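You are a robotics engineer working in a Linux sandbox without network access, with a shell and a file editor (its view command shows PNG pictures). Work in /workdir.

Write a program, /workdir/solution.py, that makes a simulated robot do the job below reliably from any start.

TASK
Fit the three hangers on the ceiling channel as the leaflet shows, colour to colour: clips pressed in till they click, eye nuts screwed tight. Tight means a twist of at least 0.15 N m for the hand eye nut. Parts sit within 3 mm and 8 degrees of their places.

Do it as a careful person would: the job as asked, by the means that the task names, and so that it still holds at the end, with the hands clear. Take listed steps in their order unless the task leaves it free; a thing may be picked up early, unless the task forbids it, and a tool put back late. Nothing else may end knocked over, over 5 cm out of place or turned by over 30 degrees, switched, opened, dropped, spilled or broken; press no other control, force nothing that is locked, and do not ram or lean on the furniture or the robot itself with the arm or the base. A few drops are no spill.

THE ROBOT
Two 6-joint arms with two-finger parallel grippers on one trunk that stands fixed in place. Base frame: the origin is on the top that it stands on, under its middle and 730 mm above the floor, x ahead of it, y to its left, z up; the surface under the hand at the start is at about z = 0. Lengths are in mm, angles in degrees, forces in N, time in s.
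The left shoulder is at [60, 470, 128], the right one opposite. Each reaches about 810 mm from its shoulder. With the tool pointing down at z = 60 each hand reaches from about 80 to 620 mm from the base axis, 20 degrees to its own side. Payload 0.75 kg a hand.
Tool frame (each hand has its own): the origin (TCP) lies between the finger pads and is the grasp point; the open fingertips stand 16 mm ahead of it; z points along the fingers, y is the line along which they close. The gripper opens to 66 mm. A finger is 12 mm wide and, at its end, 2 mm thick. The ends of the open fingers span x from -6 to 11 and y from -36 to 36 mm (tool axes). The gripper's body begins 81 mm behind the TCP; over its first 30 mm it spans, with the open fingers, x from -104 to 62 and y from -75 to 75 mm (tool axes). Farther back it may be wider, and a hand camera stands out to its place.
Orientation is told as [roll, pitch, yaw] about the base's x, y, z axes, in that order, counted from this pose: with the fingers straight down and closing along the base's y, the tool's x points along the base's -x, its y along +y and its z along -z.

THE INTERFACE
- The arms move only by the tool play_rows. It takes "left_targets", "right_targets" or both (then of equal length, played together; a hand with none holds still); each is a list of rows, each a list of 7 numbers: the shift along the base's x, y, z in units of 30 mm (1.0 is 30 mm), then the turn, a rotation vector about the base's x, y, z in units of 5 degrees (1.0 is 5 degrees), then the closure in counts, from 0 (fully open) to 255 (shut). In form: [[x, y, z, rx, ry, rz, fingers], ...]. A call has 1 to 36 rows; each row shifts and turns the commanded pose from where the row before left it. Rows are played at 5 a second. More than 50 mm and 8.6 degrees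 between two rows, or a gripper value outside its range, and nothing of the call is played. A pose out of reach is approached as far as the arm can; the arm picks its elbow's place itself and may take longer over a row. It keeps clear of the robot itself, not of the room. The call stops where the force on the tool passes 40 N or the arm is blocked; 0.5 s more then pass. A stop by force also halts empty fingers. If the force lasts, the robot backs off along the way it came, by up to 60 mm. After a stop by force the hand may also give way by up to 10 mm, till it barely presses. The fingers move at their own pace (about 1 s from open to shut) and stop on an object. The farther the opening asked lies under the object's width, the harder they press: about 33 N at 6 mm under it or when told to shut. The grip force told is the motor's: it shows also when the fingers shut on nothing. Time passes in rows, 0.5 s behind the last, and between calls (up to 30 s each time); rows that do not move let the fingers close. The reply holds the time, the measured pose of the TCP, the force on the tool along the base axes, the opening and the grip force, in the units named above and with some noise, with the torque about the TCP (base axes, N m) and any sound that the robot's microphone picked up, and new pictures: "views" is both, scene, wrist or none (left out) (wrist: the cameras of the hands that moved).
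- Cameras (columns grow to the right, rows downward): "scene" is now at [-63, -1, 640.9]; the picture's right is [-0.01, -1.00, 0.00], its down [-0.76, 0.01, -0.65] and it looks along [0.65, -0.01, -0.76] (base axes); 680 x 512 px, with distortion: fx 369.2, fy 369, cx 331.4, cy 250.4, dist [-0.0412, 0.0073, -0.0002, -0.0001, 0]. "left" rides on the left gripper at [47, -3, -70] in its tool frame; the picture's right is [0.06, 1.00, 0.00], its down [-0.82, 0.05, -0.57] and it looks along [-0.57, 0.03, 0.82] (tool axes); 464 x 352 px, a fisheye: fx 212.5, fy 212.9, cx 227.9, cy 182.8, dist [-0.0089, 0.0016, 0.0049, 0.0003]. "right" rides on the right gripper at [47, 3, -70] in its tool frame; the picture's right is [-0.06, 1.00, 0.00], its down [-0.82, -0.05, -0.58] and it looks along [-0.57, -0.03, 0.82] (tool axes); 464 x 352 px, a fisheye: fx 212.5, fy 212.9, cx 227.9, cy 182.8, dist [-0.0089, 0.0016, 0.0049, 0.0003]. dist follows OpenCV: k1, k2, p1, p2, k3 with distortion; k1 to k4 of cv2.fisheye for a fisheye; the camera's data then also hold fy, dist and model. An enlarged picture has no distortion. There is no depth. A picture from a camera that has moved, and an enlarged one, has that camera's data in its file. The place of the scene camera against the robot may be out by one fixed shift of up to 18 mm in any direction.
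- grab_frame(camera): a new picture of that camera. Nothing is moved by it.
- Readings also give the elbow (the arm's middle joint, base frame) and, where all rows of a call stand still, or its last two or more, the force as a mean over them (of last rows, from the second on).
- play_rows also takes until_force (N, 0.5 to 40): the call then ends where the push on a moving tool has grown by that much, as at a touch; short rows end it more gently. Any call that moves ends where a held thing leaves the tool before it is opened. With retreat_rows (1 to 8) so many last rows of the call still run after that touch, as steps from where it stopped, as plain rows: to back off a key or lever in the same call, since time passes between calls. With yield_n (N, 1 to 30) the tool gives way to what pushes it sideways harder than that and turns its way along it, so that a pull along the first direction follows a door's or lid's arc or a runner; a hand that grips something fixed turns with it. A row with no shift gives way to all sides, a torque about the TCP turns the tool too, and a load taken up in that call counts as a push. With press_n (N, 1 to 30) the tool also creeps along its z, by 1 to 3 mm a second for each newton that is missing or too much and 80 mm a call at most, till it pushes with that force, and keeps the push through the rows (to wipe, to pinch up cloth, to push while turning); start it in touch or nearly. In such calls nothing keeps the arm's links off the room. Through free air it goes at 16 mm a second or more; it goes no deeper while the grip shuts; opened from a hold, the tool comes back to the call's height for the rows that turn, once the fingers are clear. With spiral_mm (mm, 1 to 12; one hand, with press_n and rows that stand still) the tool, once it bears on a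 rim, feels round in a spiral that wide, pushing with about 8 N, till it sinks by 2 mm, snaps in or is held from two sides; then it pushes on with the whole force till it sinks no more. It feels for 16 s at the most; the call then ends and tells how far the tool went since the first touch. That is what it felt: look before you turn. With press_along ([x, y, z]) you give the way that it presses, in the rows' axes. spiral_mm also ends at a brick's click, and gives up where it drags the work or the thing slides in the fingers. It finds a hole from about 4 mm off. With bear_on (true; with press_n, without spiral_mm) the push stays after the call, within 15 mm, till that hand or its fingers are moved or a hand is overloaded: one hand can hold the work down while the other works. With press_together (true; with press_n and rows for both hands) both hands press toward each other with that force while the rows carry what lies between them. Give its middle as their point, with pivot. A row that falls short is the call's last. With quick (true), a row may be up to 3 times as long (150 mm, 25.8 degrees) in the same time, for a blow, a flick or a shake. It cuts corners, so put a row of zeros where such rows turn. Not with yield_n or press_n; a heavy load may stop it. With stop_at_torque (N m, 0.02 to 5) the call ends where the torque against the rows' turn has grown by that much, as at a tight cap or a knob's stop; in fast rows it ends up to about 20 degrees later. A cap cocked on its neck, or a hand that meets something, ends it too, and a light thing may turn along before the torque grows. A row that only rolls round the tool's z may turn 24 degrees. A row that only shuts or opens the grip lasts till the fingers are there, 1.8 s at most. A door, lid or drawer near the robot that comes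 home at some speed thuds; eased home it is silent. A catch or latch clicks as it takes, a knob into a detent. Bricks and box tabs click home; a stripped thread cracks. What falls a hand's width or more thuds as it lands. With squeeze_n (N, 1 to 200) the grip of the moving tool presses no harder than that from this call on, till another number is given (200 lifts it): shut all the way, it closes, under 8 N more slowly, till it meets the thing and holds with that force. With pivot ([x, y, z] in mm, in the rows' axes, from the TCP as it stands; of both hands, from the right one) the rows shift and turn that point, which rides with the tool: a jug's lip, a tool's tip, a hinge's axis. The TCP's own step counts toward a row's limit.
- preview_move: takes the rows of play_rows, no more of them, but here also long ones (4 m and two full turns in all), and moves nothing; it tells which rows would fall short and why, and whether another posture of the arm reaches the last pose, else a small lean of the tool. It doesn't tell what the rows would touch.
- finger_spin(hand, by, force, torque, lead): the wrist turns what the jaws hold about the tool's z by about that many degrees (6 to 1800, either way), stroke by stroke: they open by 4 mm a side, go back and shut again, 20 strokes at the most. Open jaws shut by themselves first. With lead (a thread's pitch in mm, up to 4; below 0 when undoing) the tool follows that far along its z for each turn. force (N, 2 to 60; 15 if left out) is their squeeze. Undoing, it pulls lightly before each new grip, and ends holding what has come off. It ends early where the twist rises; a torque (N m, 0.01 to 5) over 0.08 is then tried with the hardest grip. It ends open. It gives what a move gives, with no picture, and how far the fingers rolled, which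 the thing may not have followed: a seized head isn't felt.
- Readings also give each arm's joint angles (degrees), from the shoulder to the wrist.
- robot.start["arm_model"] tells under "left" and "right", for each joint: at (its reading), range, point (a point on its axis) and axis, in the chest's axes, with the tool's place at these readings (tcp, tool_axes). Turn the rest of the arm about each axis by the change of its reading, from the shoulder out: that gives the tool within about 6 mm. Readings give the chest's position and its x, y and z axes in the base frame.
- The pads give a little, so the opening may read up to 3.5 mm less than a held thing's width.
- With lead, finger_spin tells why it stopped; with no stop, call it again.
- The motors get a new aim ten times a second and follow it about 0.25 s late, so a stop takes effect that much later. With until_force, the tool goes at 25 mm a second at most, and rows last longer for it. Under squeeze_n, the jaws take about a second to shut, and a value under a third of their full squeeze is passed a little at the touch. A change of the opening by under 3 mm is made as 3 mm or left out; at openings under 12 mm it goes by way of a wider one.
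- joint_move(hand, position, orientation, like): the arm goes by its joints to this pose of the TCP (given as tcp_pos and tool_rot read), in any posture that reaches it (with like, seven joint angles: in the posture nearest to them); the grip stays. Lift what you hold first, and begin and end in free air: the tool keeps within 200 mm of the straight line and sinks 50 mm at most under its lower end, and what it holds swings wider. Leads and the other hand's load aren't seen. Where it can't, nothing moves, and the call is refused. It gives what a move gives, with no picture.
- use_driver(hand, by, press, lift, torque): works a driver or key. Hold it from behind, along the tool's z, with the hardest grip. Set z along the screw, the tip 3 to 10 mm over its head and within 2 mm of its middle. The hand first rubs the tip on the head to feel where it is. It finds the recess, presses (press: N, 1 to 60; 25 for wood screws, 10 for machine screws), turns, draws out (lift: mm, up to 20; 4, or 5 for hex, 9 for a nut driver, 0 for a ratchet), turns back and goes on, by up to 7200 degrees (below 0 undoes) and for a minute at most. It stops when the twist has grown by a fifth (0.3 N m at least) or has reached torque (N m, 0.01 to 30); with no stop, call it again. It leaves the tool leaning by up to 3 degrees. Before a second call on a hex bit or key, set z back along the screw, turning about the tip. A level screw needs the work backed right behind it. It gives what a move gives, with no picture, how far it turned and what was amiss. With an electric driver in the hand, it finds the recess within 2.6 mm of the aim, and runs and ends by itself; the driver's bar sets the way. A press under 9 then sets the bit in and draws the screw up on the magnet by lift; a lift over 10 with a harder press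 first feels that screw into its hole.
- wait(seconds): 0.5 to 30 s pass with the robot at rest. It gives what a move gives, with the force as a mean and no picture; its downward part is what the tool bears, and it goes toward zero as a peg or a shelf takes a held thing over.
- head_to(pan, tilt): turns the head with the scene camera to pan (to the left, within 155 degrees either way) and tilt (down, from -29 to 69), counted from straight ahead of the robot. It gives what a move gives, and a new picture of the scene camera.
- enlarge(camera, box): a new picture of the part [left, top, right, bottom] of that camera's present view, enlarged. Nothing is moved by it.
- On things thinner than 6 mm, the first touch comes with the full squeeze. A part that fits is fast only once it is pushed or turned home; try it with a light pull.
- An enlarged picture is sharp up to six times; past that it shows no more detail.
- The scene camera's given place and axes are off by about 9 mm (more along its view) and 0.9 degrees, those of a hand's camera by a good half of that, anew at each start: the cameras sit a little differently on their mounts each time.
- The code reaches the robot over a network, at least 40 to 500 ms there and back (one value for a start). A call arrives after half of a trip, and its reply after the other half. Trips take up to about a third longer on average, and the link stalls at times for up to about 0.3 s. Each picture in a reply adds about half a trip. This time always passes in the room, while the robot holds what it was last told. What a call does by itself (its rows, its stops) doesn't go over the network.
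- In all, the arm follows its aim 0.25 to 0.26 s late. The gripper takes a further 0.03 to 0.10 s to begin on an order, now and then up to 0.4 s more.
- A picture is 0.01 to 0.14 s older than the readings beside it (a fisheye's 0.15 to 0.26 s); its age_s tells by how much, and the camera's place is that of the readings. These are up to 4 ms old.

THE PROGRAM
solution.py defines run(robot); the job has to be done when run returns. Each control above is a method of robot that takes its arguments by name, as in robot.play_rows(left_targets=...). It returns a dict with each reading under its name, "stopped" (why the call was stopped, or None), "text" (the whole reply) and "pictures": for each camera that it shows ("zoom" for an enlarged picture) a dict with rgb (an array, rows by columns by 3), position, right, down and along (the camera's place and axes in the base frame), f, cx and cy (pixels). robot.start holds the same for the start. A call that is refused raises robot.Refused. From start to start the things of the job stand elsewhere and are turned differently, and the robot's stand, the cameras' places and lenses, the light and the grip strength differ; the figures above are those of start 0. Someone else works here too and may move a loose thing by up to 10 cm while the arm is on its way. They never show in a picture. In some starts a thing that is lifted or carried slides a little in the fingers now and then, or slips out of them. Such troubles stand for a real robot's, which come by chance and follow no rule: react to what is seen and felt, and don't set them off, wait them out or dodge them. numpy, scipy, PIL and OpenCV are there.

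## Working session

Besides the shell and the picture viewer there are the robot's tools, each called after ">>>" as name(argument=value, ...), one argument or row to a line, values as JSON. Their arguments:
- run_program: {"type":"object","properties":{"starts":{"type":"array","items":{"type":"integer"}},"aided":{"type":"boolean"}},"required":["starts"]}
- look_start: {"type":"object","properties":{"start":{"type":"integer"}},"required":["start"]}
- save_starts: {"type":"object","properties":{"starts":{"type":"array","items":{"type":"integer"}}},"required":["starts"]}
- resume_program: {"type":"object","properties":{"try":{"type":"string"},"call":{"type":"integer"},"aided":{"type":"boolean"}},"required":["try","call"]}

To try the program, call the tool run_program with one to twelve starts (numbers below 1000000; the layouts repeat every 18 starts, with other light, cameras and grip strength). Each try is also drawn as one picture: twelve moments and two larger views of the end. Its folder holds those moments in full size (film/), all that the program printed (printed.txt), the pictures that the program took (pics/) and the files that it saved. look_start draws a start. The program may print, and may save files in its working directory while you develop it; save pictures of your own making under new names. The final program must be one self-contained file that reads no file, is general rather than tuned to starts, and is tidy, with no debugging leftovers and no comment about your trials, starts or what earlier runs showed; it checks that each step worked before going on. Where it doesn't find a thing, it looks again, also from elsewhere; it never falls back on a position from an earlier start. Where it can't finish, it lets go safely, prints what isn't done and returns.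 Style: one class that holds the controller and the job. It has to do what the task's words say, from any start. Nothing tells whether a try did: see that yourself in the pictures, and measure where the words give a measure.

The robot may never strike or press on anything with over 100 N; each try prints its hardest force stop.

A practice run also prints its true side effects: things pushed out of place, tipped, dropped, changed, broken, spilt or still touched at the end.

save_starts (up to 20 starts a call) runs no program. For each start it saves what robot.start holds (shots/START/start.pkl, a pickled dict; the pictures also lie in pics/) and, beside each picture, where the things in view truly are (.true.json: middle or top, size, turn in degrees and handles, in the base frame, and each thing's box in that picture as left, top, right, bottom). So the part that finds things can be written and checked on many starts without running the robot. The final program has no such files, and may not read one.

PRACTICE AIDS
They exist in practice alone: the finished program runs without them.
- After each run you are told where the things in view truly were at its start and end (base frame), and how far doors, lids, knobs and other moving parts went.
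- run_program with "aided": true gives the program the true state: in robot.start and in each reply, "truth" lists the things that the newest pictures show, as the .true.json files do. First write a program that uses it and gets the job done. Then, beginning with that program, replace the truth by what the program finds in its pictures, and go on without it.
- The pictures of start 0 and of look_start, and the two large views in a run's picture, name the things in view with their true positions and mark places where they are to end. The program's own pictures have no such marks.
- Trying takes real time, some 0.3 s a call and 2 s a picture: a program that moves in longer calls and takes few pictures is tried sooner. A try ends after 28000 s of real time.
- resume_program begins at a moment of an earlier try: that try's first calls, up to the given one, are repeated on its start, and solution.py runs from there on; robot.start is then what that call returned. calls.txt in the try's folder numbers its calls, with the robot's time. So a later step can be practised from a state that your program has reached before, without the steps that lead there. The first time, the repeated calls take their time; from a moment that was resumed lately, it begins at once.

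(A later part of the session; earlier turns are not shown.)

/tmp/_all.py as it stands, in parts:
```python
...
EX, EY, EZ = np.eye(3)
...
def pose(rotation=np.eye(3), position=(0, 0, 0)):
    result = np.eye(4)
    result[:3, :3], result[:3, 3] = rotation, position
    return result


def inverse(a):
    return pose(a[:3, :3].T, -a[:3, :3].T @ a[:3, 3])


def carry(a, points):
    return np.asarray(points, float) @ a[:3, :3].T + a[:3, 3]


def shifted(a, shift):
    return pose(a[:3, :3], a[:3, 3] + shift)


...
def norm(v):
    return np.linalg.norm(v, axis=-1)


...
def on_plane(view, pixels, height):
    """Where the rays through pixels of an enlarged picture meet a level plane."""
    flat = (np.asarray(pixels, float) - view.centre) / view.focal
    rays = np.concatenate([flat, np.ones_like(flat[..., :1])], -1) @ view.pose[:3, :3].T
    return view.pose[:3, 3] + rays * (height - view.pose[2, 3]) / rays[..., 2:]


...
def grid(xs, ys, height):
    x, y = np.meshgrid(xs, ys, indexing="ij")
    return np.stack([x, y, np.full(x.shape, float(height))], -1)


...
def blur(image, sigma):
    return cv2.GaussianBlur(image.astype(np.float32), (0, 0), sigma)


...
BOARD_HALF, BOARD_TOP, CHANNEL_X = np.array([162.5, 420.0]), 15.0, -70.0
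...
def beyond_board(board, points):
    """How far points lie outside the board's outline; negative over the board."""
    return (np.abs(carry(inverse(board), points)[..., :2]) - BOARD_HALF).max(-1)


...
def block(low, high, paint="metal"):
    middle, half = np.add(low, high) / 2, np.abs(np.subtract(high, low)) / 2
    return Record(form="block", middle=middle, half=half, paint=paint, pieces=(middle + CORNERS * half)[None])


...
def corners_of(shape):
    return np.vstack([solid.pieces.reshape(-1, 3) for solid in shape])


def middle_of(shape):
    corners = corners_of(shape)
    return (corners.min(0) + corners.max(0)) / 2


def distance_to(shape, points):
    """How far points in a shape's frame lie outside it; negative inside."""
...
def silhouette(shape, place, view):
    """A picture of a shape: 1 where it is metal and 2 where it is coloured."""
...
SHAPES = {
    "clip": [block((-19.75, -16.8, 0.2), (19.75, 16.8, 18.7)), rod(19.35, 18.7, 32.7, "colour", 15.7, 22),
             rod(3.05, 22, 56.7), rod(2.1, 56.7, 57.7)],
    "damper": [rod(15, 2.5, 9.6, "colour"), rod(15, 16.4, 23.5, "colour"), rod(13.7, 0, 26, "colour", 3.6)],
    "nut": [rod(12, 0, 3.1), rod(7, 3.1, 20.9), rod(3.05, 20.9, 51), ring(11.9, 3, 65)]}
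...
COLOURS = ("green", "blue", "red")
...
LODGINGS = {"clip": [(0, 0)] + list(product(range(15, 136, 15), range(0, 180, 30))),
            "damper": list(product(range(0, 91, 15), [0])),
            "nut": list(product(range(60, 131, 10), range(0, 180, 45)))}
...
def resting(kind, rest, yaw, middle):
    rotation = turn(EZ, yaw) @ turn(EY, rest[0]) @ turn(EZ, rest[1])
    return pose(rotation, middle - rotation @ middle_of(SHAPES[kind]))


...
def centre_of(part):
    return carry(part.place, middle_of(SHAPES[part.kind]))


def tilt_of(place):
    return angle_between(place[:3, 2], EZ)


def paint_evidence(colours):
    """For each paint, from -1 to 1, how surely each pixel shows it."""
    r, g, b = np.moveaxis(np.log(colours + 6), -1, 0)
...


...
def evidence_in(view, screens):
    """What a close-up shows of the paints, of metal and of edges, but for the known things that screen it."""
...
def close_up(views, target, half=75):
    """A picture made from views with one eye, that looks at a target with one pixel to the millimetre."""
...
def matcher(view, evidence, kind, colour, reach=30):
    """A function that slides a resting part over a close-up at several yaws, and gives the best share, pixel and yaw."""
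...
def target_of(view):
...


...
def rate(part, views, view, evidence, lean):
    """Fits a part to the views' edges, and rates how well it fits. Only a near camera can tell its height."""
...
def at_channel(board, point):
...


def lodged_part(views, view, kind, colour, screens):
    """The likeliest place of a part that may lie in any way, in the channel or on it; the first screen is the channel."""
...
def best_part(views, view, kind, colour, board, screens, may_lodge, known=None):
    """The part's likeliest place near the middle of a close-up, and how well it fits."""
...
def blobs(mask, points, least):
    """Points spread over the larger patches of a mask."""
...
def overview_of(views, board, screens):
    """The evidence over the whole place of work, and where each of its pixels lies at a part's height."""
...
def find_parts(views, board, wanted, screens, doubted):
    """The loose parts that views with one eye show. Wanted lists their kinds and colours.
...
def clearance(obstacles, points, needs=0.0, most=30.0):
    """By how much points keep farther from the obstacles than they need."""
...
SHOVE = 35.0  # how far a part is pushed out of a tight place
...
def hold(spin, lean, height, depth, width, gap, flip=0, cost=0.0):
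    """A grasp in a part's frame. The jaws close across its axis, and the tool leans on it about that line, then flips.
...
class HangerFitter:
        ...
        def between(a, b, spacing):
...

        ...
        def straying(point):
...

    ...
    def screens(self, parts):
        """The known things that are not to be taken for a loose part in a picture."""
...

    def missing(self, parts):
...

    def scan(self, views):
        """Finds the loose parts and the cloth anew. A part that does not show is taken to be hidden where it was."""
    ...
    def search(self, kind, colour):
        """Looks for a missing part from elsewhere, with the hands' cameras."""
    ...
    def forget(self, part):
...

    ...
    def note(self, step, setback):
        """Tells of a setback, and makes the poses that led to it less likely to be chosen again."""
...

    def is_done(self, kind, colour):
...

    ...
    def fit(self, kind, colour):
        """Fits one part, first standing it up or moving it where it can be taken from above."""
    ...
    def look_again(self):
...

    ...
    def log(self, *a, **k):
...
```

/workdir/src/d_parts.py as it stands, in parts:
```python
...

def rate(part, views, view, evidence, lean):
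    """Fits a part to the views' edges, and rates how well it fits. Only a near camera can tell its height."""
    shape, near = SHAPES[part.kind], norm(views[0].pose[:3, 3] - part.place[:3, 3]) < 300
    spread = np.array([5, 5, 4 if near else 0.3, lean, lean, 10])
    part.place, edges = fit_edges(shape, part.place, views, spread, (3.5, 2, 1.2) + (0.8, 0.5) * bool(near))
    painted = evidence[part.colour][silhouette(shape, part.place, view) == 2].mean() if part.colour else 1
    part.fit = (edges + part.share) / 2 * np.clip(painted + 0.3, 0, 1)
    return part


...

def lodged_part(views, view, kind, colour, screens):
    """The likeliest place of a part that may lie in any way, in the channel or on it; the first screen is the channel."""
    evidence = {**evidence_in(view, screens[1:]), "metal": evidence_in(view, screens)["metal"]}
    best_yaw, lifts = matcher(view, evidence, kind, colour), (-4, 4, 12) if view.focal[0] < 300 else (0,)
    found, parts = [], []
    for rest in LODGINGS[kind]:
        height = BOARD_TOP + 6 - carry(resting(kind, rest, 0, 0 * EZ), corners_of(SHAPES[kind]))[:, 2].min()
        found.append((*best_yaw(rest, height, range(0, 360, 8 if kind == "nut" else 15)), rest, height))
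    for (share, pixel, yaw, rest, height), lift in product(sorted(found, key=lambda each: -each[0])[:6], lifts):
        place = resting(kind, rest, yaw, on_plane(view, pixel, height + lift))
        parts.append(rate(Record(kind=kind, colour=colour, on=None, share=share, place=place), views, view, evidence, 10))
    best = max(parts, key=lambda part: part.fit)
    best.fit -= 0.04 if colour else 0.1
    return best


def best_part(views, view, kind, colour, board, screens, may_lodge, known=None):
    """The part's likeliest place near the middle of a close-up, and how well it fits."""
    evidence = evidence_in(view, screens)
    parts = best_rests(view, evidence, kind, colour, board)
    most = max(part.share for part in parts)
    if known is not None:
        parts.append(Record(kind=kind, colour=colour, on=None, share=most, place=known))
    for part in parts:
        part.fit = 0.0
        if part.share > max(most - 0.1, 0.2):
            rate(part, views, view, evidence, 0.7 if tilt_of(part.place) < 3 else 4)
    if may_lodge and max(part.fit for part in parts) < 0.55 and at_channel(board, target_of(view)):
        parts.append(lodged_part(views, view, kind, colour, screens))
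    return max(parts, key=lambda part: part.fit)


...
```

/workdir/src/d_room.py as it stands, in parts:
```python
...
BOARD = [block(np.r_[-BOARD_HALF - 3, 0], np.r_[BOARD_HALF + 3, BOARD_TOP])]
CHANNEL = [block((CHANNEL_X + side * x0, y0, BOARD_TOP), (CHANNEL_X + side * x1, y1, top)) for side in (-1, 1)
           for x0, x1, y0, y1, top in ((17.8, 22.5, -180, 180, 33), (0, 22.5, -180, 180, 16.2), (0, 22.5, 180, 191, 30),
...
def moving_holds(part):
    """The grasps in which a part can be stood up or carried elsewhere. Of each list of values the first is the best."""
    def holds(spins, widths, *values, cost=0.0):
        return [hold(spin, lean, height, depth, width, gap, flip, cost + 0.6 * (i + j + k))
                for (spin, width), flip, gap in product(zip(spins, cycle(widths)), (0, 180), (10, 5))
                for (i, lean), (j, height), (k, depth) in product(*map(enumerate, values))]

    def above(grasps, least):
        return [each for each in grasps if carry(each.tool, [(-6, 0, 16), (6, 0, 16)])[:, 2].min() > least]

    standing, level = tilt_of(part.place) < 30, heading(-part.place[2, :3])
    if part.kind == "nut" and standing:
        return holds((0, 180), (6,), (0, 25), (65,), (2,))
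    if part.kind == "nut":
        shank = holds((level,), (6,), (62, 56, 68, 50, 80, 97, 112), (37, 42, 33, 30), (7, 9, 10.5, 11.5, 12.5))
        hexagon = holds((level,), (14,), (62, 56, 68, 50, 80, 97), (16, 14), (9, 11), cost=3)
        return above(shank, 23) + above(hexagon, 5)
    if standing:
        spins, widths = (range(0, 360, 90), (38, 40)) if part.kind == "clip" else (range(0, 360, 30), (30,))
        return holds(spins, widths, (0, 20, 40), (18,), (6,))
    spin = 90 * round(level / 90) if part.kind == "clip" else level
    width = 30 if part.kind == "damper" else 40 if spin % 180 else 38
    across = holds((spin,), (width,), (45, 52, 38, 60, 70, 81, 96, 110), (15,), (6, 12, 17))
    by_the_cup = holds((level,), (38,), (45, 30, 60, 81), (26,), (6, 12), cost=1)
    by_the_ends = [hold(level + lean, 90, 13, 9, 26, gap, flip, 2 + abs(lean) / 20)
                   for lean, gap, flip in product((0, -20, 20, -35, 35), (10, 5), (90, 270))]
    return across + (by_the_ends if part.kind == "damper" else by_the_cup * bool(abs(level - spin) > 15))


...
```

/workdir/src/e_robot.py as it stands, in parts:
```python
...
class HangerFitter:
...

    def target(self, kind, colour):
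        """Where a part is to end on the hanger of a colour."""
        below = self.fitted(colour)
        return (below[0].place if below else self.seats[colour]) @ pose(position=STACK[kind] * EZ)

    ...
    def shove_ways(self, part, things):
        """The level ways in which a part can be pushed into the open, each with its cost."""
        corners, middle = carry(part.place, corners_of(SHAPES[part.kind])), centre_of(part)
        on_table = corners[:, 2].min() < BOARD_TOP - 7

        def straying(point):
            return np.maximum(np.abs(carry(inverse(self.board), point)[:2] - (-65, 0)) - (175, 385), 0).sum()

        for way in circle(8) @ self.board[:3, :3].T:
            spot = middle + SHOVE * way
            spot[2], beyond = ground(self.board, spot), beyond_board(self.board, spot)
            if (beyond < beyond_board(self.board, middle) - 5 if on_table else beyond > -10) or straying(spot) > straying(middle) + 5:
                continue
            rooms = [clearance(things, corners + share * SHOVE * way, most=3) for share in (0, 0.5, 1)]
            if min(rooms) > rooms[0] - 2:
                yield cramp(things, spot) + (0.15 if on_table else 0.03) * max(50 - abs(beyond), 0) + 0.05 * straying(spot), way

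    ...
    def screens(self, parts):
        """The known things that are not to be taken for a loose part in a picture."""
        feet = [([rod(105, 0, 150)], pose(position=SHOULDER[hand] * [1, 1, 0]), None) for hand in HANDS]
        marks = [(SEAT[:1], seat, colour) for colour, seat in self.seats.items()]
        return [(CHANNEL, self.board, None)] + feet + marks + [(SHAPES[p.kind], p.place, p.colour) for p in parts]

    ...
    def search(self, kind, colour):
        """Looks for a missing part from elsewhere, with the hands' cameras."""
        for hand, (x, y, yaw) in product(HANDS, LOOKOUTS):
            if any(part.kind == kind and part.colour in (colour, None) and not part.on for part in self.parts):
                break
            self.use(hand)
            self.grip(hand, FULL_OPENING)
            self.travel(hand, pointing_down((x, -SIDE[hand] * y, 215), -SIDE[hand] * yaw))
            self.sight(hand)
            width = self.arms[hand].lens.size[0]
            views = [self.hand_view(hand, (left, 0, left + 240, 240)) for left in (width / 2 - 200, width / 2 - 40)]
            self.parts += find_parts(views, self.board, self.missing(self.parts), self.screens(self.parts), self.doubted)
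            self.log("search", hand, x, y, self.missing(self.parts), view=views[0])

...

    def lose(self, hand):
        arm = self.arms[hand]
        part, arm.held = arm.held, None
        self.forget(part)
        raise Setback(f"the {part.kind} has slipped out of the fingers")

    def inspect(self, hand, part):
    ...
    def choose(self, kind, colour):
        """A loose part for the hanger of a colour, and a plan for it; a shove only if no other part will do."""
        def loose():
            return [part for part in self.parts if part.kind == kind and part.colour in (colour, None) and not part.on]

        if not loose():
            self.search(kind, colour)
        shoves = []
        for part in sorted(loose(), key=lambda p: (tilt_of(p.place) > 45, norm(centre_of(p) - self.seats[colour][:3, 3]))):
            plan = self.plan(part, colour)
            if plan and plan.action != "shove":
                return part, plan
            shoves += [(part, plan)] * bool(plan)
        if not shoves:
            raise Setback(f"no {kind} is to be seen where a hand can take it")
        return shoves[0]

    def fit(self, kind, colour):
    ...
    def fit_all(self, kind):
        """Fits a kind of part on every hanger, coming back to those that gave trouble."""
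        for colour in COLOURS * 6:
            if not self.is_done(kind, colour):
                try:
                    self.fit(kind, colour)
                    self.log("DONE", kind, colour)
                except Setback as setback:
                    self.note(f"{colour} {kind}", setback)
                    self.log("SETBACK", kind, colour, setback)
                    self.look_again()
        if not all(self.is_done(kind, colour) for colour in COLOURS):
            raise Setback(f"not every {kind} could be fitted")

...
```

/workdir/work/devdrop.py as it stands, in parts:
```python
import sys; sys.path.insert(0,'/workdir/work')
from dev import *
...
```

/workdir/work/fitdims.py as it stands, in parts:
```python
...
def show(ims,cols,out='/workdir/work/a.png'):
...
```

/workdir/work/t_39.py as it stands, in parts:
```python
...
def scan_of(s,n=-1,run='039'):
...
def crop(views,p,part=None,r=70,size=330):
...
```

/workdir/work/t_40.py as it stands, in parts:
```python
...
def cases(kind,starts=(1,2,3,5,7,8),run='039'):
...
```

```bash
cd /workdir && awk '$1>=345 && $1<=395' runs/039_start7/log.txt | sed 's/  */ /g' | cut -c1-190 | grep -v truth; grep -n "JOINT_LOW\b.*=" src/a_geom.py; sed -n '358,373p' runs/039_start7/calls.txt | cut -c1-220
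```

```text
 345 766.6 press 22 [ 272.81 -202.18 44.44] [0.3, 0.0, 20.6] 
 346 767.6 press 25 [ 272.81 -202.36 43.15] [1.5, 0.9, 23.6] snap 
 346 767.6 clicked 25 [-0.1 -0.15 1.59 0.01 -0.25 -0.22] 
 347 768.6 press 28 [ 272.81 -202.46 43.05] [0.9, -0.1, 25.1] 
 348 769.6 press 0 [ 272.71 -202.36 43.15] [0.1, 0.2, 7.7] 
 350 772.8 DONE clip red @1205
 350 772.8 plan clip green stage 1 right 1.3 2.2 [ 107. 8. 140. -110. 23. -42.] [ 59. 26. 110. 42. 76. -140.] [ 104. -127. -0.] w 38 
 352 774.9 travel right 3 [(-15.9), (-9.5), 0.0] [17.6 12.5] [110.79 -2.39 144.31 -92.08 24.01 -57.87] False 
 355 784.5 sight right [-0. -0.13 0.06 0.18 0.11 0.12] [ 0.03 -0.1 -0.02 0.12 0.08 0.1 ] 
 356 784.5 inspect clip [ 0.45 -0.2 -0.75] tilt 90.2 fit 0.66 o022
 356 784.5 plan clip green stage 1 right 1.9 2.8 [ 107. 7. 140. -106. 23. -46.] [ 57. 12. 134. 80. 40. -126.] [132. -92. -0.] w 38 
 361 792.0 hop [ 1.85 -1.3 -5.86 -0.57 -1.75 1.31] [0.0, -0.5, -0.9] 
 362 792.8 hop [ 1.9 -0.91 -5.57 -0.39 -2.12 1.63] [-0.4, -0.3, -1.1] 
 363 793.6 hop [ 1.92 -1.12 -5.77 -0.49 -2.09 1.73] [-0.7, -0.3, -0.8] 
 364 794.4 hop [ 1.91 -1.3 -5.97 -0.5 -2.16 1.66] [-0.4, -0.1, -2.1] 
 365 795.2 hop [ 1.91 -1.49 -6.17 -0.5 -2.15 1.66] [-0.2, 0.3, -0.8] 
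 367 797.4 closed 34.9 30.5 [ 0.83 -2.54 -7.39 -0.83 -2.12 2.08] 
 369 802.4 SETBACK clip green the arm does not get where it is sent 
 373 807.7 travel right 4 [(-24.3), (-24.3), (-10.6), -11.7] [-8.3 18. ] [ 53.55 9.92 125.22 54.51 63.83 -126.58] True 
 376 818.1 press 5 [ 117.68 -135.64 36.68] [-0.2, 0.0, 0.6] 
 377 819.1 press 5 [ 116.8 -137.36 33.8 ] [0.5, 0.4, -0.9] 
 378 820.0 press 5 [ 115.75 -139.24 31.55] [0.1, 0.2, -0.1] 
 379 821.0 press 5 [ 115.22 -140.83 28. ] [0.1, -0.2, 0.9] 
 380 822.0 press 5 [ 114.95 -141.93 26.42] [0.4, 0.8, 0.8] 
 381 823.0 press 5 [ 114.37 -143.21 24.36] [-0.4, -0.8, 2.9] 
 382 824.0 press 5 [ 114.27 -143.21 24.26] [0.3, 0.2, 3.8] 
 383 825.0 press 0 [ 114.08 -143.52 24.36] [0.4, -0.8, 0.5] 
 383 825.0 set down [-3.9 -9.42 3.29 -2.28 0.91 -0.22] 
 386 830.4 travel right 1 [0.0] [18 18] [-19.11 -23.62 103.58 2.46 100.73 -17.08] False 
 393 838.2 scan clip green [ 99. -138.] 0 0.73; damper green [458. -10.] 0 0.72; damper red [ 428. -243.] 0 0.70; damper blue [371. 110.] 90 0.70; nut None [ 206. -274.] 100 0.66; nut None [
 394 838.2 plan clip green stage 0 right 1.5 0.0 [ 81. 8. 122. 3. 50. 20.] [65. 41. 63. 2. 76. 67.] [272. 18. 16.] w 40 
85:JOINT_LOW = np.array([-170, -100, 20, -165, 12, -171])
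358 787.8 s play_rows
359 789.1 s play_rows
360 790.9 s play_rows
361 792.0 s play_rows
362 792.8 s play_rows
363 793.6 s play_rows
364 794.4 s play_rows
365 795.2 s play_rows
366 796.0 s play_rows
367 797.4 s play_rows
368 799.6 s play_rows
369 802.4 s play_rows
370 804.5 s play_rows
371 805.5 s joint_move
372 807.7 s play_rows
373 815.5 s play_rows
```

```bash
cd /workdir && awk '$1>=405 && $1<=470' runs/039_start2/log.txt | sed 's/  */ /g' | cut -c1-190 | grep -v "truth\|travel\|sight"; echo; awk '$1>=340 && $1<=420' runs/039_start3/log.txt | sed 's/  */ /g;s/nut None[^;]*;//g' | cut -c1-170 | grep -v "truth\|travel\|sight"; echo;  awk '$1>=225 && $1<=300' runs/039_start5/log.txt | sed 's/  */ /g' | cut -c1-170 | grep "plan\|SETB" | head -12
```

```text
 405 916.0 inspect damper [ 0.18 -1.77 2.15] tilt 85.4 fit 0.47 o028
 405 916.0 plan damper blue stage 1 right 4.3 2.8 [ 58. 23. 103. -19. 92. 153.] [ 99. 3. 146. -74. 46. -46.] [ 150. -189. 0.] w 30 
 411 935.5 inspect damper [ -55.37 -140.31 -13.54] tilt 0.0 fit 0.00 o029
 411 935.5 SETBACK damper blue the damper is no longer where it was seen 
 419 946.8 scan damper blue [ 284. -276.] 60 0.41; nut None [ 232. -391.] 94 0.59; nut None [ 487. -348.] 94 0.54; nut None [ 396. -386.] 95 0.46; @1501
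 420 946.8 plan damper blue stage 1 right 0.0 1.8 [ 44. 38. 71. -9. 86. -44.] [ 13. 21. 112. 62. 56. -119.] [ 430. -259. 15.] w 30 
 420 946.8 plan damper blue stage 2 right 11.2 9.2 [ 74. -2. 147. -72. 52. 132.] [ 20. 23. 109. 69. 53. -117.] [ 430. -200. 27.] w 30 
 425 989.1 inspect damper [12.36 -2.47 -7.55] tilt 92.3 fit 0.25 o030
 425 989.1 SETBACK damper blue the damper is no longer where it was seen 
 433 999.2 scan nut None [ 232. -391.] 94 0.59; nut None [ 487. -348.] 94 0.54; nut None [ 396. -386.] 95 0.46; @1612
 440 1034.9 search right 290 -420 [] o031
 440 1034.9 plan damper blue stage 1 right 6.2 5.0 [ 29. 29. 96. 22. 101. 21.] [ 58. 30. 95. -49. 68. 114.] [ 430. -189. 15.] w 30 
 445 1046.7 inspect damper [ 1.08 3.82 -7.56] tilt 91.5 fit 0.49 o032
 445 1046.7 SETBACK damper blue a damper lies where no hand can take it 
 453 1057.5 scan damper blue [ 284. -276.] 60 0.33; nut None [ 232. -391.] 94 0.59; nut None [ 487. -348.] 94 0.54; nut None [ 396. -386.] 95 0.46; @1713
 454 1057.5 plan damper blue stage 1 right 0.0 1.8 [32. 29. 86. 19. 68. 84.] [ 31. 29. 99. 63. 47. -103.] [ 430. -119. 15.] w 30 
 454 1057.5 plan damper blue stage 2 right 12.7 9.2 [ 74. -1. 147. -72. 52. 133.] [ 57. 45. 69. -40. 96. 124.] [ 424. -179. 27.] w 30 
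 459 1098.5 inspect damper [12.68 -2.04 -7.72] tilt 90.0 fit 0.26 o033
 459 1098.5 SETBACK damper blue the damper is no longer where it was seen 
 467 1108.7 scan nut None [ 232. -391.] 94 0.59; nut None [ 487. -348.] 94 0.54; nut None [ 396. -386.] 95 0.45; @1799

 345 879.0 search right 270 -230 [] o023
 345 879.0 plan damper green stage 1 right 1.2 3.7 [ 62. 27. 83. 4. 68. -23.] [ 27. 22. 109. 68. 42. 73.] [ 394. -121. 15.] w 30 
 350 891.9 inspect damper [-0.18 0.93 -8.3 ] tilt 90.1 fit 0.36 o024
 350 891.9 SETBACK damper green the damper is no longer where it was seen 
 358 904.0 scan damper blue [250. -9.] 34 0.45;    @1266
 359 904.0 plan damper blue stage 1 left 1.6 4.5 [-68. 50. 45. 4. 95. 22.] [-44. 38. 81. -52. 40. -98.] [394. -16. 15.] w 30 
 365 940.4 inspect damper [-7.66 1.6 13.57] tilt 35.7 fit 0.50 o025
 365 940.4 plan damper blue stage 1 left 1.2 4.5 [-68. 47. 47. 3. 95. 18.] [-44. 47. 64. -48. 52. -99.] [394. -51. 15.] w 30 
 370 949.4 inspect damper [ 0.47 -0.69 -4.5 ] tilt 52.0 fit 0.48 o026
 370 949.4 plan damper blue stage 1 left 1.6 3.9 [-66. 34. 73. -2. 67. 23.] [ -47. 43. 73. -48. 38. -107.] [394. -51. 15.] w 30 
 375 960.0 inspect damper [1.24 0.58 4.26] tilt 33.3 fit 0.46 o027
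 375 960.0 plan damper blue stage 1 left 4.1 5.2 [-67. 43. 55. 0. 88. -5.] [ -77. 35. 85. -33. 29. -128.] [ 114. -121. 0.] w 30 
 380 970.4 inspect damper [-1.63 0.02 -0.22] tilt 38.6 fit 0.51 o028
 380 970.4 plan damper blue stage 1 left 0.7 3.9 [-68. 44. 53. 3. 89. 20.] [ -47. 43. 73. -48. 39. -107.] [394. -51. 15.] w 30 
 380 970.4 SETBACK damper blue the damper does not show in one place 
 388 983.9 scan damper blue [250. -9.] 34 0.45;    @1374
 396 1017.0 search right 290 -420 [('damper', 'green')] o029
 402 1027.0 search right 270 -230 [] o030
 402 1027.0 plan damper green stage 0 right 3.5 1.4 [ 63. 25. 89. 4. 58. -50.] [ 65. 39. 61. 4. 80. -35.] [254. 23. 40.] w 30 
 407 1041.2 inspect damper [-0.97 -3.34 -2.47] tilt 88.9 fit 0.41 o031
 407 1041.2 SETBACK damper green a damper lies where no hand can take it 
 415 1065.7 scan damper blue [250. -9.] 34 0.45;    @1509
 416 1065.7 plan damper blue stage 1 right 1.2 4.0 [ 62. 26. 86. 9. 59. 149.] [ 79. 29. 101. -4. 94. -9.] [ 114. -191. 0.] w 30 

 229 497.6 plan clip green stage 1 right 0.0 3.2 [ 45. 29. 85. 3. 66. -136.] [ 44. 22. 97. 3. 61. -137.] [ 356. -168. 15.] w 40 
 234 501.2 plan clip green stage 1 right 0.0 2.9 [ 45. 29. 85. 3. 66. -136.] [ 48. 26. 90. 3. 63. -133.] [ 356. -133. 15.] w 40 
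 253 532.7 plan clip green stage 1 right 0.0 2.4 [ 48. 26. 90. 3. 64. -133.] [ 45. 29. 85. 3. 66. -136.] [ 384. -133. 15.] w 40 
 258 536.4 plan clip green stage 1 right 0.0 2.4 [ 47. 25. 91. 3. 64. -134.] [ 45. 29. 85. 3. 66. -136.] [ 384. -133. 15.] w 40 
 276 565.4 plan clip green stage 1 right 0.0 3.3 [ 45. 29. 85. 3. 66. -136.] [ 44. 22. 97. 3. 61. -137.] [ 356. -168. 15.] w 40 
 281 569.0 plan clip green stage 1 right 0.0 2.9 [ 45. 29. 85. 3. 66. -136.] [ 48. 26. 90. 3. 63. -133.] [ 356. -133. 15.] w 40 
 299 596.1 SETBACK clip green the clip does not come to stand where it can be taken 
```

```bash
cd /workdir && sed -n '/^def visible_edges/,/^def grow/p' src/c_shapes.py | head -110; grep -n "BOARD_HALF\b.*=\|CHANNEL_X.*=" src/b_board.py; python3 --version
```

```text
def visible_edges(shape, place, view, screens=()):
    """The points of a shape's edges that show in a view, in its own frame, with their directions and solids."""
    eye = carry(inverse(place), view.pose[:3, 3])
    edges = [(p, t, np.full(len(p), i)) for i, solid in enumerate(shape) for p, t in edges_of(solid, eye)]
    points, along, solids = (np.concatenate(column) for column in zip(*edges))
    pixels = project(view, carry(place, points))
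    shows = (border_distance(view, pixels) > 3) & (np.abs((unit(points - eye) * along).sum(1)) < 0.93)
    if view.hidden is not None:
        shows &= sample(view.hidden, pixels) == 0
    points, along, solids = points[shows], along[shows], solids[shows]
    rays = points[:, None] + unit(eye - points)[:, None] * np.r_[0.5, 1:8, 8:62:2][:, None]
    shows = distance_to(shape, rays).min(1, initial=1) > -0.15
    for other, other_place in screens:
        shows &= distance_to(other, carry(inverse(other_place) @ place, rays)).min(1, initial=1) > 0.3
    return points[shows], along[shows], solids[shows]


def find_edges(view, points, along, reach):
    """The picture's edges within reach (mm) of points: their pixels, normals and strengths, and pixels per mm."""
    pixels = project(view, points)
    tangent = unit(project(view, points + 0.5 * along) - pixels)
    normal, scale = tangent[:, ::-1] * [-1, 1], view.focal[0] / np.median(norm(points - view.pose[:3, 3]))
    step = max(0.5, reach * scale / 14)
    offsets = np.arange(-1, 1.001, 1 / np.ceil(reach * scale / step + 2)) * (reach * scale + 2 * step)
    line = pixels[:, None] + normal[:, None] * offsets[:, None]
    profile = np.mean([sample(view.smooth, line + k * max(step, 1) * tangent[:, None]) for k in (-1.5, 0, 1.5)], 0)
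    slope = np.gradient(np.log(profile + 12), axis=1)
    shade = slope.mean(-1, keepdims=True)
    strength = np.sqrt(shade[..., 0] ** 2 + 6 * norm(slope - shade) ** 2)
    peaks = (strength[:, 1:-1] >= strength[:, :-2]) & (strength[:, 1:-1] > strength[:, 2:])
    liking = np.minimum(strength[:, 1:-1], 0.12) * peaks / (1 + (offsets[1:-1] / (0.6 * reach * scale)) ** 2)
    row, i = np.arange(len(points)), liking.argmax(1) + 1
    at = offsets[i] + (offsets[1] - offsets[0]) * peak_offset(*(strength[row, i + k] for k in (-1, 0, 1)))
    return pixels + normal * at[:, None], normal, np.where(liking.max(1) > 0, strength[row, i], 0), scale


def fit_edges(shape, place, looks, spread, reaches, screens=()):
    """Fits a shape to views. Spread is how far its place is trusted: along, then about the base axes.

    Gives the place, and the share of the shape's edges that lie on edges of the pictures."""
    centre = carry(place, middle_of(shape))
    step, share = np.zeros(6), 0.0

    def moved(trial):
        return nudged(pose(position=centre), trial) @ shifted(place, -centre)

    for reach in reaches:
        at, found = moved(step), []
        for view in looks:
            points, along, _ = visible_edges(shape, at, view, screens)
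            if len(points) > 8:
                pixels, normals, strength, scale = find_edges(view, carry(at, points), along @ at[:3, :3].T, reach)
                blur_px = max(reach * scale / 4, 0.5)
                found.append((view, points, pixels, normals, np.minimum(strength / 0.04, 1), blur_px, scale))
        if not found:
            return place, 0.0

        def misses(trial):
            return [((project(view, carry(moved(trial), points)) - pixels) * normals).sum(1)
                    for view, points, pixels, normals, *_ in found]

        def misfit(trial):
            soft = [0.4 * weight * np.sign(miss) * np.sqrt(np.log1p((miss / blur_px) ** 2))
                    for miss, (*_, weight, blur_px, _) in zip(misses(trial), found)]
            return np.concatenate(soft + [trial / spread])

        step = least_squares(misfit, step, x_scale=np.minimum(spread, 1), max_nfev=8, ftol=1e-3).x
        share = np.mean([np.mean((np.abs(miss) < max(0.35 * scale, 0.7)) * weight)
                         for miss, (*_, weight, _, scale) in zip(misses(step), found)])
    return moved(step), share


def silhouette(shape, place, view):
    """A picture of a shape: 1 where it is metal and 2 where it is coloured."""
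    picture, eye = np.zeros(view.size[::-1], np.uint8), carry(inverse(place), view.pose[:3, 3])
    for solid in sorted(shape, key=lambda s: -abs(eye[2] - s.pieces[..., 2].mean())):
        for pixels in project(view, carry(place, solid.pieces)):
            hull = cv2.convexHull((np.clip(pixels, -3000, 3000) * 8).astype(np.int32))
            cv2.fillConvexPoly(picture, hull, 1 if solid.paint == "metal" else 2, shift=3)
    return picture
5:BOARD_HALF, BOARD_TOP, CHANNEL_X = np.array([162.5, 420.0]), 15.0, -70.0
Python 3.13.15
```

```bash
cd /workdir && cat > work/e3.py <<'EOF'
import sys; sys.path.insert(0,'/workdir/work'); from ed import *
between(R,'CHANNEL = [','PEGS =','''WALLS = [block((CHANNEL_X + side * 17.8, -180, BOARD_TOP), (CHANNEL_X + side * 22.5, 180, 33)) for side in (-1, 1)]
CHANNEL = WALLS + [block((CHANNEL_X + side * x0, y0, BOARD_TOP), (CHANNEL_X + side * x1, y1, top)) for side in (-1, 1)
                   for x0, x1, y0, y1, top in ((0, 22.5, -180, 180, 16.2), (0, 22.5, 180, 191, 30), (0, 22.5, -191, -180, 30),
                                               (22.5, 32, -165, -135, 27), (22.5, 32, -15, 15, 27), (22.5, 32, 135, 165, 27))]
FAR_EDGE = [block((BOARD_HALF[0] - 4, -BOARD_HALF[1], BOARD_TOP), (BOARD_HALF[0] + 14, BOARD_HALF[1], BOARD_TOP + 8))]
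''')
sub(E,'''        return [(CHANNEL, self.board, None)] + feet + marks + [(SHAPES[p.kind], p.place, p.colour) for p in parts]''',
'''        known = [(SHAPES[part.kind], part.place, part.colour) for part in parts]
        return [(CHANNEL, self.board, None), (FAR_EDGE, self.board, None)] + feet + marks + known''')
sub(P,'def rate(part, views, view, evidence, lean):','def rate(part, views, view, evidence, lean, hiders=()):')
sub(P,'(0.8, 0.5) * bool(near))\n','(0.8, 0.5) * bool(near), hiders)\n')
between(P,'def lodged_part(','def best_part(','''def lodged_part(views, view, kind, colour, board, screens):
    """The likeliest place of a part that may lie in any way, in the channel or on it, and be partly hidden there."""
    others = [screen for screen in screens if screen[0] is not CHANNEL]
    hiders = [(WALLS, board)] + [(shape, place) for shape, place, _ in others if norm(place[:3, 3] - target_of(view)) < 70]
    evidence = {**evidence_in(view, others), "metal": evidence_in(view, screens)["metal"]}
    for shape, place in hiders * bool(colour):
        evidence[colour][(silhouette(shape, place, view) > 0) & (evidence[colour] < 0)] = 0
    best_yaw, found, parts = matcher(view, evidence, kind, colour, 45 if kind == "nut" else 30), [], []
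    for rest in LODGINGS[kind]:
        height = BOARD_TOP + 6 - carry(resting(kind, rest, 0, 0 * EZ), corners_of(SHAPES[kind]))[:, 2].min()
        found.append((*best_yaw(rest, height, range(0, 360, 8 if kind == "nut" else 15)), rest, height))
    for (share, pixel, yaw, rest, height), lift in product(sorted(found, key=lambda each: -each[0])[:5], (-4.5, 4, 12)):
        part = Record(kind=kind, colour=colour, on=None, share=share,
                      place=resting(kind, rest, yaw, on_plane(view, pixel, height + lift)))
        parts.append(rate(part, views, view, evidence, 10, hiders))
    best = max(parts, key=lambda part: part.fit)
    best.fit -= 0.05
    return best


''')
sub(P,'lodged_part(views, view, kind, colour, screens))','lodged_part(views, view, kind, colour, board, screens))')
EOF
python3 work/e3.py && cat > work/t_41.py <<'EOF'
import sys; sys.path.insert(0,'/workdir/work'); from t_40 import *
kind=sys.argv[1]; ims=[]
for s,n,f,views,t in cases(kind):
    if kind!='nut':
        v=close_up(views,t.centre,12); e=paint_evidence(v.smooth); colour=max(COLOURS,key=lambda c:e[c].mean())
    else: colour=None
    known=[p for p in f.parts if p.on or (p.kind!=kind or norm(centre_of(p)-t.centre)>30) and centre_of(p)[0]<500]; sc=f.screens(known)
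    _,ev,at=overview_of(views,f.board,sc); m=ev[colour] if colour else np.minimum(blur(ev["metal"], 1), 3 * blur(norm(ev["edges"]), 3) - 1)
    seed=min(blobs(m>0.2,at,120 if colour else 200)+[t.centre+[300,0,0]],key=lambda x:norm(x-t.centre)); d=norm((seed-t.centre)[:2])
    v=close_up(views,seed if d<60 else t.centre); a=best_part(views,v,kind,colour,f.board,sc,False); t0=time.time(); q=lodged_part(views,v,kind,colour,f.board,sc)
    print(s,n,colour,t.centre.round(),t.tilt,'seed %.0f'%d,'plain %.2f'%a.fit,'lodged fit %.2f share %.2f tilt %.0f'%(q.fit,q.share,tilt_of(q.place)),(centre_of(q)-t.centre).round(),'%.1fs'%(time.time()-t0),flush=True)
    ims.append(crop(views,t.centre,q,size=200))
show(ims,5,kind)
EOF
(python3 work/t_41.py nut > /tmp/nut.txt 2>&1; python3 work/t_41.py damper > /tmp/damper.txt 2>&1) & python3 work/t_41.py clip; wait; cat /tmp/nut.txt /tmp/damper.txt
```

```text
1 2 green [302. -28.  49.] 41 seed 8 plain 0.38 lodged fit 0.51 share 0.47 tilt 45 [-11.  -0.  16.] 6.7s
1 3 blue [286.  19.  53.] 57 seed 15 plain 0.31 lodged fit 0.47 share 0.43 tilt 62 [-5. -2.  8.] 7.0s
1 6 green [302.  -5.  51.] 30 seed 10 plain 0.37 lodged fit 0.53 share 0.53 tilt 31 [ 1. -0. -1.] 6.6s
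1 6 blue [294.  45.  48.] 9 seed 10 plain 0.36 lodged fit 0.46 share 0.51 tilt 33 [-15.  -2.  23.] 7.1s
2 3 red [284.  93.  50.] 28 seed 10 plain 0.36 lodged fit 0.57 share 0.56 tilt 29 [-1. -1.  1.] 8.4s
5 3 blue [266. -39.  51.] 40 seed 13 plain 0.38 lodged fit 0.58 share 0.58 tilt 31 [-1. -0.  0.] 5.9s
7 4 blue [280. -27.  49.] 41 seed 8 plain 0.38 lodged fit 0.52 share 0.48 tilt 45 [-11.   0.  16.] 6.3s
7 5 red [ 282. -175.   49.] 60 seed 10 plain 0.43 lodged fit 0.49 share 0.35 tilt 63 [-5.  1.  4.] 6.7s
8 2 green [284. -23.  52.] 32 seed 10 plain 0.31 lodged fit 0.52 share 0.45 tilt 32 [-1.  0.  2.] 5.5s
8 3 blue [ 282. -160.   48.] 45 seed 9 plain 0.30 lodged fit 0.54 share 0.50 tilt 46 [-5.  2.  9.] 6.0s
1 14 None [ 270. -123.   36.] 77 seed 30 plain 0.36 lodged fit 0.50 share 0.37 tilt 65 [-5.  1. 14.] 7.9s
1 15 None [ 300. -248.   30.] 90 seed 36 plain 0.00 lodged fit 0.47 share 0.33 tilt 102 [ 2. -3. -4.] 7.8s
5 11 None [306. -47.  32.] 112 seed 16 plain 0.32 lodged fit 0.51 share 0.45 tilt 113 [-1. -0. -0.] 7.6s
5 12 None [304. -28.  32.] 113 seed 16 plain 0.30 lodged fit 0.48 share 0.39 tilt 113 [-1. -0. -0.] 7.6s
7 13 None [ 304. -144.   32.] 113 seed 17 plain 0.30 lodged fit 0.50 share 0.41 tilt 113 [-0. -0. -0.] 8.7s
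7 14 None [266. -50.  37.] 95 seed 46 plain 0.00 lodged fit 0.52 share 0.37 tilt 94 [ 2. -0. -3.] 7.9s
8 1 None [ 242. -320.   26.] 92 seed 13 plain 0.42 lodged fit 0.43 share 0.41 tilt 92 [-2.  2.  2.] 8.0s
8 16 None [ 300. -142.   35.] 105 seed 22 plain 0.00 lodged fit 0.48 share 0.34 tilt 105 [-2.  0.  1.] 7.3s
8 18 None [242. -31.  32.] 112 seed 25 plain 0.55 lodged fit 0.55 share 0.43 tilt 119 [-0.  1. -0.] 6.9s
1 11 green [296. -15.  30.] 0 seed 2 plain 0.53 lodged fit 0.57 share 0.68 tilt 2 [-2. -0.  3.] 1.6s
2 6 blue [ 288. -279.   31.] 90 seed 5 plain 0.40 lodged fit 0.49 share 0.58 tilt 91 [-10.   6.  17.] 2.1s
3 5 green [250. -24.  31.] 90 seed 6 plain 0.44 lodged fit 0.50 share 0.61 tilt 84 [ 1. -1.  3.] 1.8s
3 6 blue [244.  -8.  53.] 32 seed 13 plain 0.36 lodged fit 0.50 share 0.62 tilt 34 [ 0. -0. -2.] 1.6s
7 9 green [310. -10.  29.] 90 seed 4 plain 0.49 lodged fit 0.49 share 0.66 tilt 0 [-5. -1.  9.] 1.5s
7 10 blue [272.  75.  35.] 71 seed 5 plain 0.40 lodged fit 0.51 share 0.65 tilt 70 [-5. -1.  7.] 2.2s
```

```bash
cd /workdir && cat > work/e4.py <<'EOF'
import sys; sys.path.insert(0,'/workdir/work'); from ed import *
sub(P,'def lodged_part(','''def lodged(place, shape, board, eye):
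    """The lowest place that looks the same from an eye, and at which a shape hardly cuts into the channel."""
    walls = np.array([grid(CHANNEL_X + np.array([-22, -18, 18, 22]), np.arange(-190, 191, 2), z) for z in (23, 28, 33)])
    middle, lowest = carry(place, middle_of(shape)), carry(place, corners_of(shape))[:, 2].min()
    for height in BOARD_TOP + np.arange(1, 20):
        found = shifted(place, (eye - middle) * (height - lowest) / (eye - middle)[2])
        if distance_to(shape, carry(inverse(found) @ board, walls)).min() > -1.5:
            break
    return found


def lodged_part(''')
between(P,'    for rest in LODGINGS[kind]:','    best = max(parts, key=lambda part: part.fit)\n    best.fit','''    eye, height = view.pose[:3, 3], BOARD_TOP + 22
    for rest in LODGINGS[kind]:
        share, pixel, yaw = best_yaw(rest, height, range(0, 360, 8 if kind == "nut" else 15))
        found.append((share, resting(kind, rest, yaw, on_plane(view, pixel, height))))
    for (share, place), nearer in product(sorted(found, key=lambda each: -each[0])[:5], (-4, 0, 4)):
        place = shifted(lodged(place, SHAPES[kind], board, eye), -nearer * view.pose[:3, 2])
        parts.append(rate(Record(kind=kind, colour=colour, on=None, share=share, place=place), views, view, evidence, 10, hiders))
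''')
EOF
python3 work/e4.py; (python3 work/t_41.py nut > /tmp/nut.txt 2>&1; python3 work/t_41.py damper > /tmp/damper.txt 2>&1) & python3 work/t_41.py clip; wait; cat /tmp/nut.txt /tmp/damper.txt
```

```text
1 2 green [302. -28.  49.] 41 seed 8 plain 0.38 lodged fit 0.49 share 0.48 tilt 44 [-3. -1.  4.] 5.5s
1 3 blue [286.  19.  53.] 57 seed 15 plain 0.31 lodged fit 0.48 share 0.46 tilt 62 [-4. -1.  5.] 5.8s
1 6 green [302.  -5.  51.] 30 seed 10 plain 0.37 lodged fit 0.55 share 0.55 tilt 30 [ 3. -0. -5.] 5.7s
1 6 blue [294.  45.  48.] 9 seed 10 plain 0.36 lodged fit 0.41 share 0.50 tilt 33 [-8. -1. 10.] 6.7s
2 3 red [284.  93.  50.] 28 seed 10 plain 0.36 lodged fit 0.59 share 0.57 tilt 29 [ 0. -0. -2.] 7.1s
5 3 blue [266. -39.  51.] 40 seed 13 plain 0.38 lodged fit 0.60 share 0.59 tilt 41 [-2. -0.  3.] 6.3s
7 4 blue [280. -27.  49.] 41 seed 8 plain 0.38 lodged fit 0.52 share 0.50 tilt 43 [-3. -0.  4.] 6.7s
7 5 red [ 282. -175.   49.] 60 seed 10 plain 0.43 lodged fit 0.52 share 0.35 tilt 60 [-1.  0.  0.] 6.5s
8 2 green [284. -23.  52.] 32 seed 10 plain 0.31 lodged fit 0.54 share 0.48 tilt 32 [ 1.  0. -2.] 5.4s
8 3 blue [ 282. -160.   48.] 45 seed 9 plain 0.30 lodged fit 0.54 share 0.51 tilt 45 [ 0. -0.  0.] 6.3s
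1 14 None [ 270. -123.   36.] 77 seed 30 plain 0.36 lodged fit 0.50 share 0.38 tilt 65 [ 1. -1.  1.] 7.0s
1 15 None [ 300. -248.   30.] 90 seed 36 plain 0.00 lodged fit 0.48 share 0.35 tilt 104 [-3.  0.  5.] 6.9s
5 11 None [306. -47.  32.] 112 seed 16 plain 0.32 lodged fit 0.51 share 0.45 tilt 113 [-1. -0. -1.] 7.6s
5 12 None [304. -28.  32.] 113 seed 16 plain 0.30 lodged fit 0.48 share 0.39 tilt 113 [ 2. -0. -4.] 7.7s
7 13 None [ 304. -144.   32.] 113 seed 17 plain 0.30 lodged fit 0.50 share 0.41 tilt 113 [ 0. -0. -1.] 7.4s
7 14 None [266. -50.  37.] 95 seed 46 plain 0.00 lodged fit 0.51 share 0.37 tilt 94 [ 1. -0. -2.] 8.1s
8 1 None [ 242. -320.   26.] 92 seed 13 plain 0.42 lodged fit 0.43 share 0.41 tilt 92 [-0. -0. -1.] 7.9s
8 16 None [ 300. -142.   35.] 105 seed 22 plain 0.00 lodged fit 0.48 share 0.35 tilt 105 [-1.  0.  0.] 7.0s
8 18 None [242. -31.  32.] 112 seed 25 plain 0.55 lodged fit 0.57 share 0.45 tilt 120 [-1.  1.  1.] 7.7s
1 11 green [296. -15.  30.] 0 seed 2 plain 0.53 lodged fit 0.57 share 0.68 tilt 4 [-2. -0.  2.] 1.9s
2 6 blue [ 288. -279.   31.] 90 seed 5 plain 0.40 lodged fit 0.47 share 0.61 tilt 88 [-1. -0.  2.] 2.5s
3 5 green [250. -24.  31.] 90 seed 6 plain 0.44 lodged fit 0.50 share 0.61 tilt 83 [-1. -1.  6.] 1.8s
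3 6 blue [244.  -8.  53.] 32 seed 13 plain 0.36 lodged fit 0.48 share 0.62 tilt 35 [  8.  -1. -15.] 1.7s
7 9 green [310. -10.  29.] 90 seed 4 plain 0.49 lodged fit 0.49 share 0.71 tilt 68 [-1. -1.  5.] 1.6s
7 10 blue [272.  75.  35.] 71 seed 5 plain 0.40 lodged fit 0.51 share 0.66 tilt 70 [-1. -0.  2.] 2.3s
```

```bash
cd /workdir && cat > work/e5.py <<'EOF'
import sys; sys.path.insert(0,'/workdir/work'); from ed import *
sub(E,'''        if not shoves:
''','''        if not shoves:
            for part in loose():
                self.doubt(part)
''')
sub(E,'''    def lose(self, hand):''','''    def doubt(self, part):
        self.forget(part)
        self.doubted.append(centre_of(part))

    def lose(self, hand):''')
sub(E,'''            self.forget(part)
            self.doubted.append(centre_of(part))
            raise''','''            self.doubt(part)
            raise''')
sub(E,'''            if (beyond < beyond_board(self.board, middle) - 5 if on_table else beyond > -10) or straying(spot) > straying(middle) + 5:
                continue
            rooms = [clearance(things, corners + share * SHOVE * way, most=3) for share in (0, 0.5, 1)]
            if min(rooms) > rooms[0] - 2:
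''','''            at_the_edge = beyond < beyond_board(self.board, middle) - 5 if on_table else beyond > -10
            if at_the_edge or straying(spot) > straying(middle) + 5:
                continue
            rooms = [clearance(things, corners + length * way, most=3) for length in np.linspace(0, SHOVE, 15)]
            if min(rooms) > max(rooms[0] - 2, min(rooms[0] - 0.3, -3)):
''')
sub(R,'''    by_the_ends = [hold(level + lean, 90, 13, 9, 26, gap, flip, 2 + abs(lean) / 20)
                   for lean, gap, flip in product((0, -20, 20, -35, 35), (10, 5), (90, 270))]''',
'''    by_the_ends = [hold(level + lean, 90, 13, depth, 26, gap, flip, depth / 4.5 + abs(lean) / 20)
                   for lean, depth, gap, flip in product((0, -20, 20, -35, 35), (9, 20), (10, 5), (90, 270))]''')
between(E,'''        """Fits a kind of part on every hanger''','''        if not all(self.is_done''','''        """Fits a kind of part on every hanger, first those that lie in the way, coming back to those that gave trouble."""
        def turn_of(colour):
            in_the_way = [part for part in self.loose(kind, colour) if at_channel(self.board, centre_of(part))]
            return tries[colour] - 1.5 * bool(in_the_way)

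        tries = dict.fromkeys(COLOURS, 0)
        while left := [colour for colour in COLOURS if tries[colour] < 7 and not self.is_done(kind, colour)]:
            colour = min(left, key=turn_of)
            tries[colour] += 1
            try:
                self.fit(kind, colour)
                self.log("DONE", kind, colour)
            except Setback as setback:
                self.note(f"{colour} {kind}", setback)
                self.log("SETBACK", kind, colour, setback)
                self.look_again()
''')
sub(E,'''        def loose():
            return [part for part in self.parts if part.kind == kind and part.colour in (colour, None) and not part.on]

        if not loose():
            self.search(kind, colour)
        shoves = []
        for part in sorted(loose(), key=lambda p: (tilt_of(p.place) > 45, norm(centre_of(p) - self.seats[colour][:3, 3]))):
''','''        self.search(kind, colour)
        loose, shoves = self.loose(kind, colour), []
        for part in sorted(loose, key=lambda p: (tilt_of(p.place) > 45, norm(centre_of(p) - self.seats[colour][:3, 3]))):
''')
sub(E,'for part in loose():','for part in loose:')
sub(E,'''            if any(part.kind == kind and part.colour in (colour, None) and not part.on for part in self.parts):
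''','''            if self.loose(kind, colour):
''')
sub(E,'''    def target(self, kind, colour):''','''    def loose(self, kind, colour):
        return [part for part in self.parts if part.kind == kind and part.colour in (colour, None) and not part.on]

    def target(self, kind, colour):''')
EOF
python3 work/e5.py && cat > work/t_42.py <<'EOF'
import sys; sys.path.insert(0,'/workdir/work'); from t_40 import *
# full scans against truth; then the best false nut when one more is wanted
for a in sys.argv[1:]:
    s,n=map(int,a.split(':')); f,views,T=scan_of(s,n); f.parts=[p for p in f.parts if p.on]; f.doubted=[]; t0=time.time(); f.scan(views); out=[]
    for p in f.parts:
        if not p.on:
            t=min([t for t in T if t.kind==p.kind],key=lambda t:norm(t.centre-centre_of(p))); e=norm(t.centre-centre_of(p))
            out.append('%s%s %.2f e%.0f%s'%(p.kind[0],(p.colour or ' ')[0],p.fit,e,' @%s'%centre_of(p).round()[:2] if e>12 else ''))
    t1=time.time()-t0; x=find_parts(views,f.board,[('nut',None)],f.screens(f.parts),[])
    print(a,'|'.join(out),'missing',f.missing(f.parts),'false',[(round(q.fit,2),centre_of(q).round()[:2]) for q in x],'%.0fs'%t1,flush=True)
EOF
python3 work/t_42.py 1:14 1:15 5:11 5:12 7:13 7:14 7:20 > /tmp/a.txt 2>&1 & python3 work/t_42.py 8:16 8:18 2:6 3:5 3:6 7:10 1:6 8:3; wait; cat /tmp/a.txt
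```

```text
8:16 n  0.58 e1|n  0.54 e1|n  0.48 e2 missing [] false [] 22s
8:18 n  0.55 e10|n  0.53 e1|n  0.49 e1 missing [] false [] 31s
2:6 dr 0.72 e0|dg 0.72 e1|db 0.47 e2|n  0.60 e1|n  0.52 e2|n  0.46 e2 missing [] false [(np.float64(0.36), array([748., 547.]))] 18s
3:5 db 0.72 e1|dr 0.69 e3|dg 0.50 e6|n  0.62 e1|n  0.55 e1|n  0.53 e1 missing [] false [] 14s
3:6 dr 0.68 e1|db 0.48 e17 @[251.  -9.]|n  0.62 e1|n  0.57 e1|n  0.53 e1 missing [('damper', 'green')] false [] 15s
7:10 dr 0.70 e1|db 0.51 e2|dg 0.49 e7|n  0.66 e2|n  0.57 e2|n  0.55 e1 missing [] false [] 25s
1:6 dg 0.73 e1|dr 0.69 e0|db 0.57 e3|cg 0.55 e6|cb 0.41 e13 @[286.  44.]|n  0.56 e1|n  0.55 e2|n  0.55 e2 missing [] false [] 34s
8:3 dg 0.69 e1|dr 0.67 e1|db 0.63 e3|cr 0.60 e1|cg 0.54 e2|cb 0.54 e0|n  0.57 e1|n  0.54 e1|n  0.37 e3 missing [] false [] 41s
1:14 n  0.58 e1|n  0.56 e2|n  0.50 e2 missing [] false [] 31s
1:15 n  0.57 e2|n  0.48 e6|n  0.47 e2 missing [] false [] 42s
5:11 n  0.58 e2|n  0.58 e1|n  0.51 e1 missing [] false [] 20s
5:12 n  0.58 e1|n  0.57 e2|n  0.48 e4 missing [] false [] 21s
7:13 n  0.57 e2|n  0.55 e1|n  0.50 e1 missing [] false [] 26s
7:14 n  0.57 e2|n  0.51 e3|n  0.50 e4 missing [] false [] 42s
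7:20 n  0.53 e3|n  0.49 e3 missing [] false [] 40s
```

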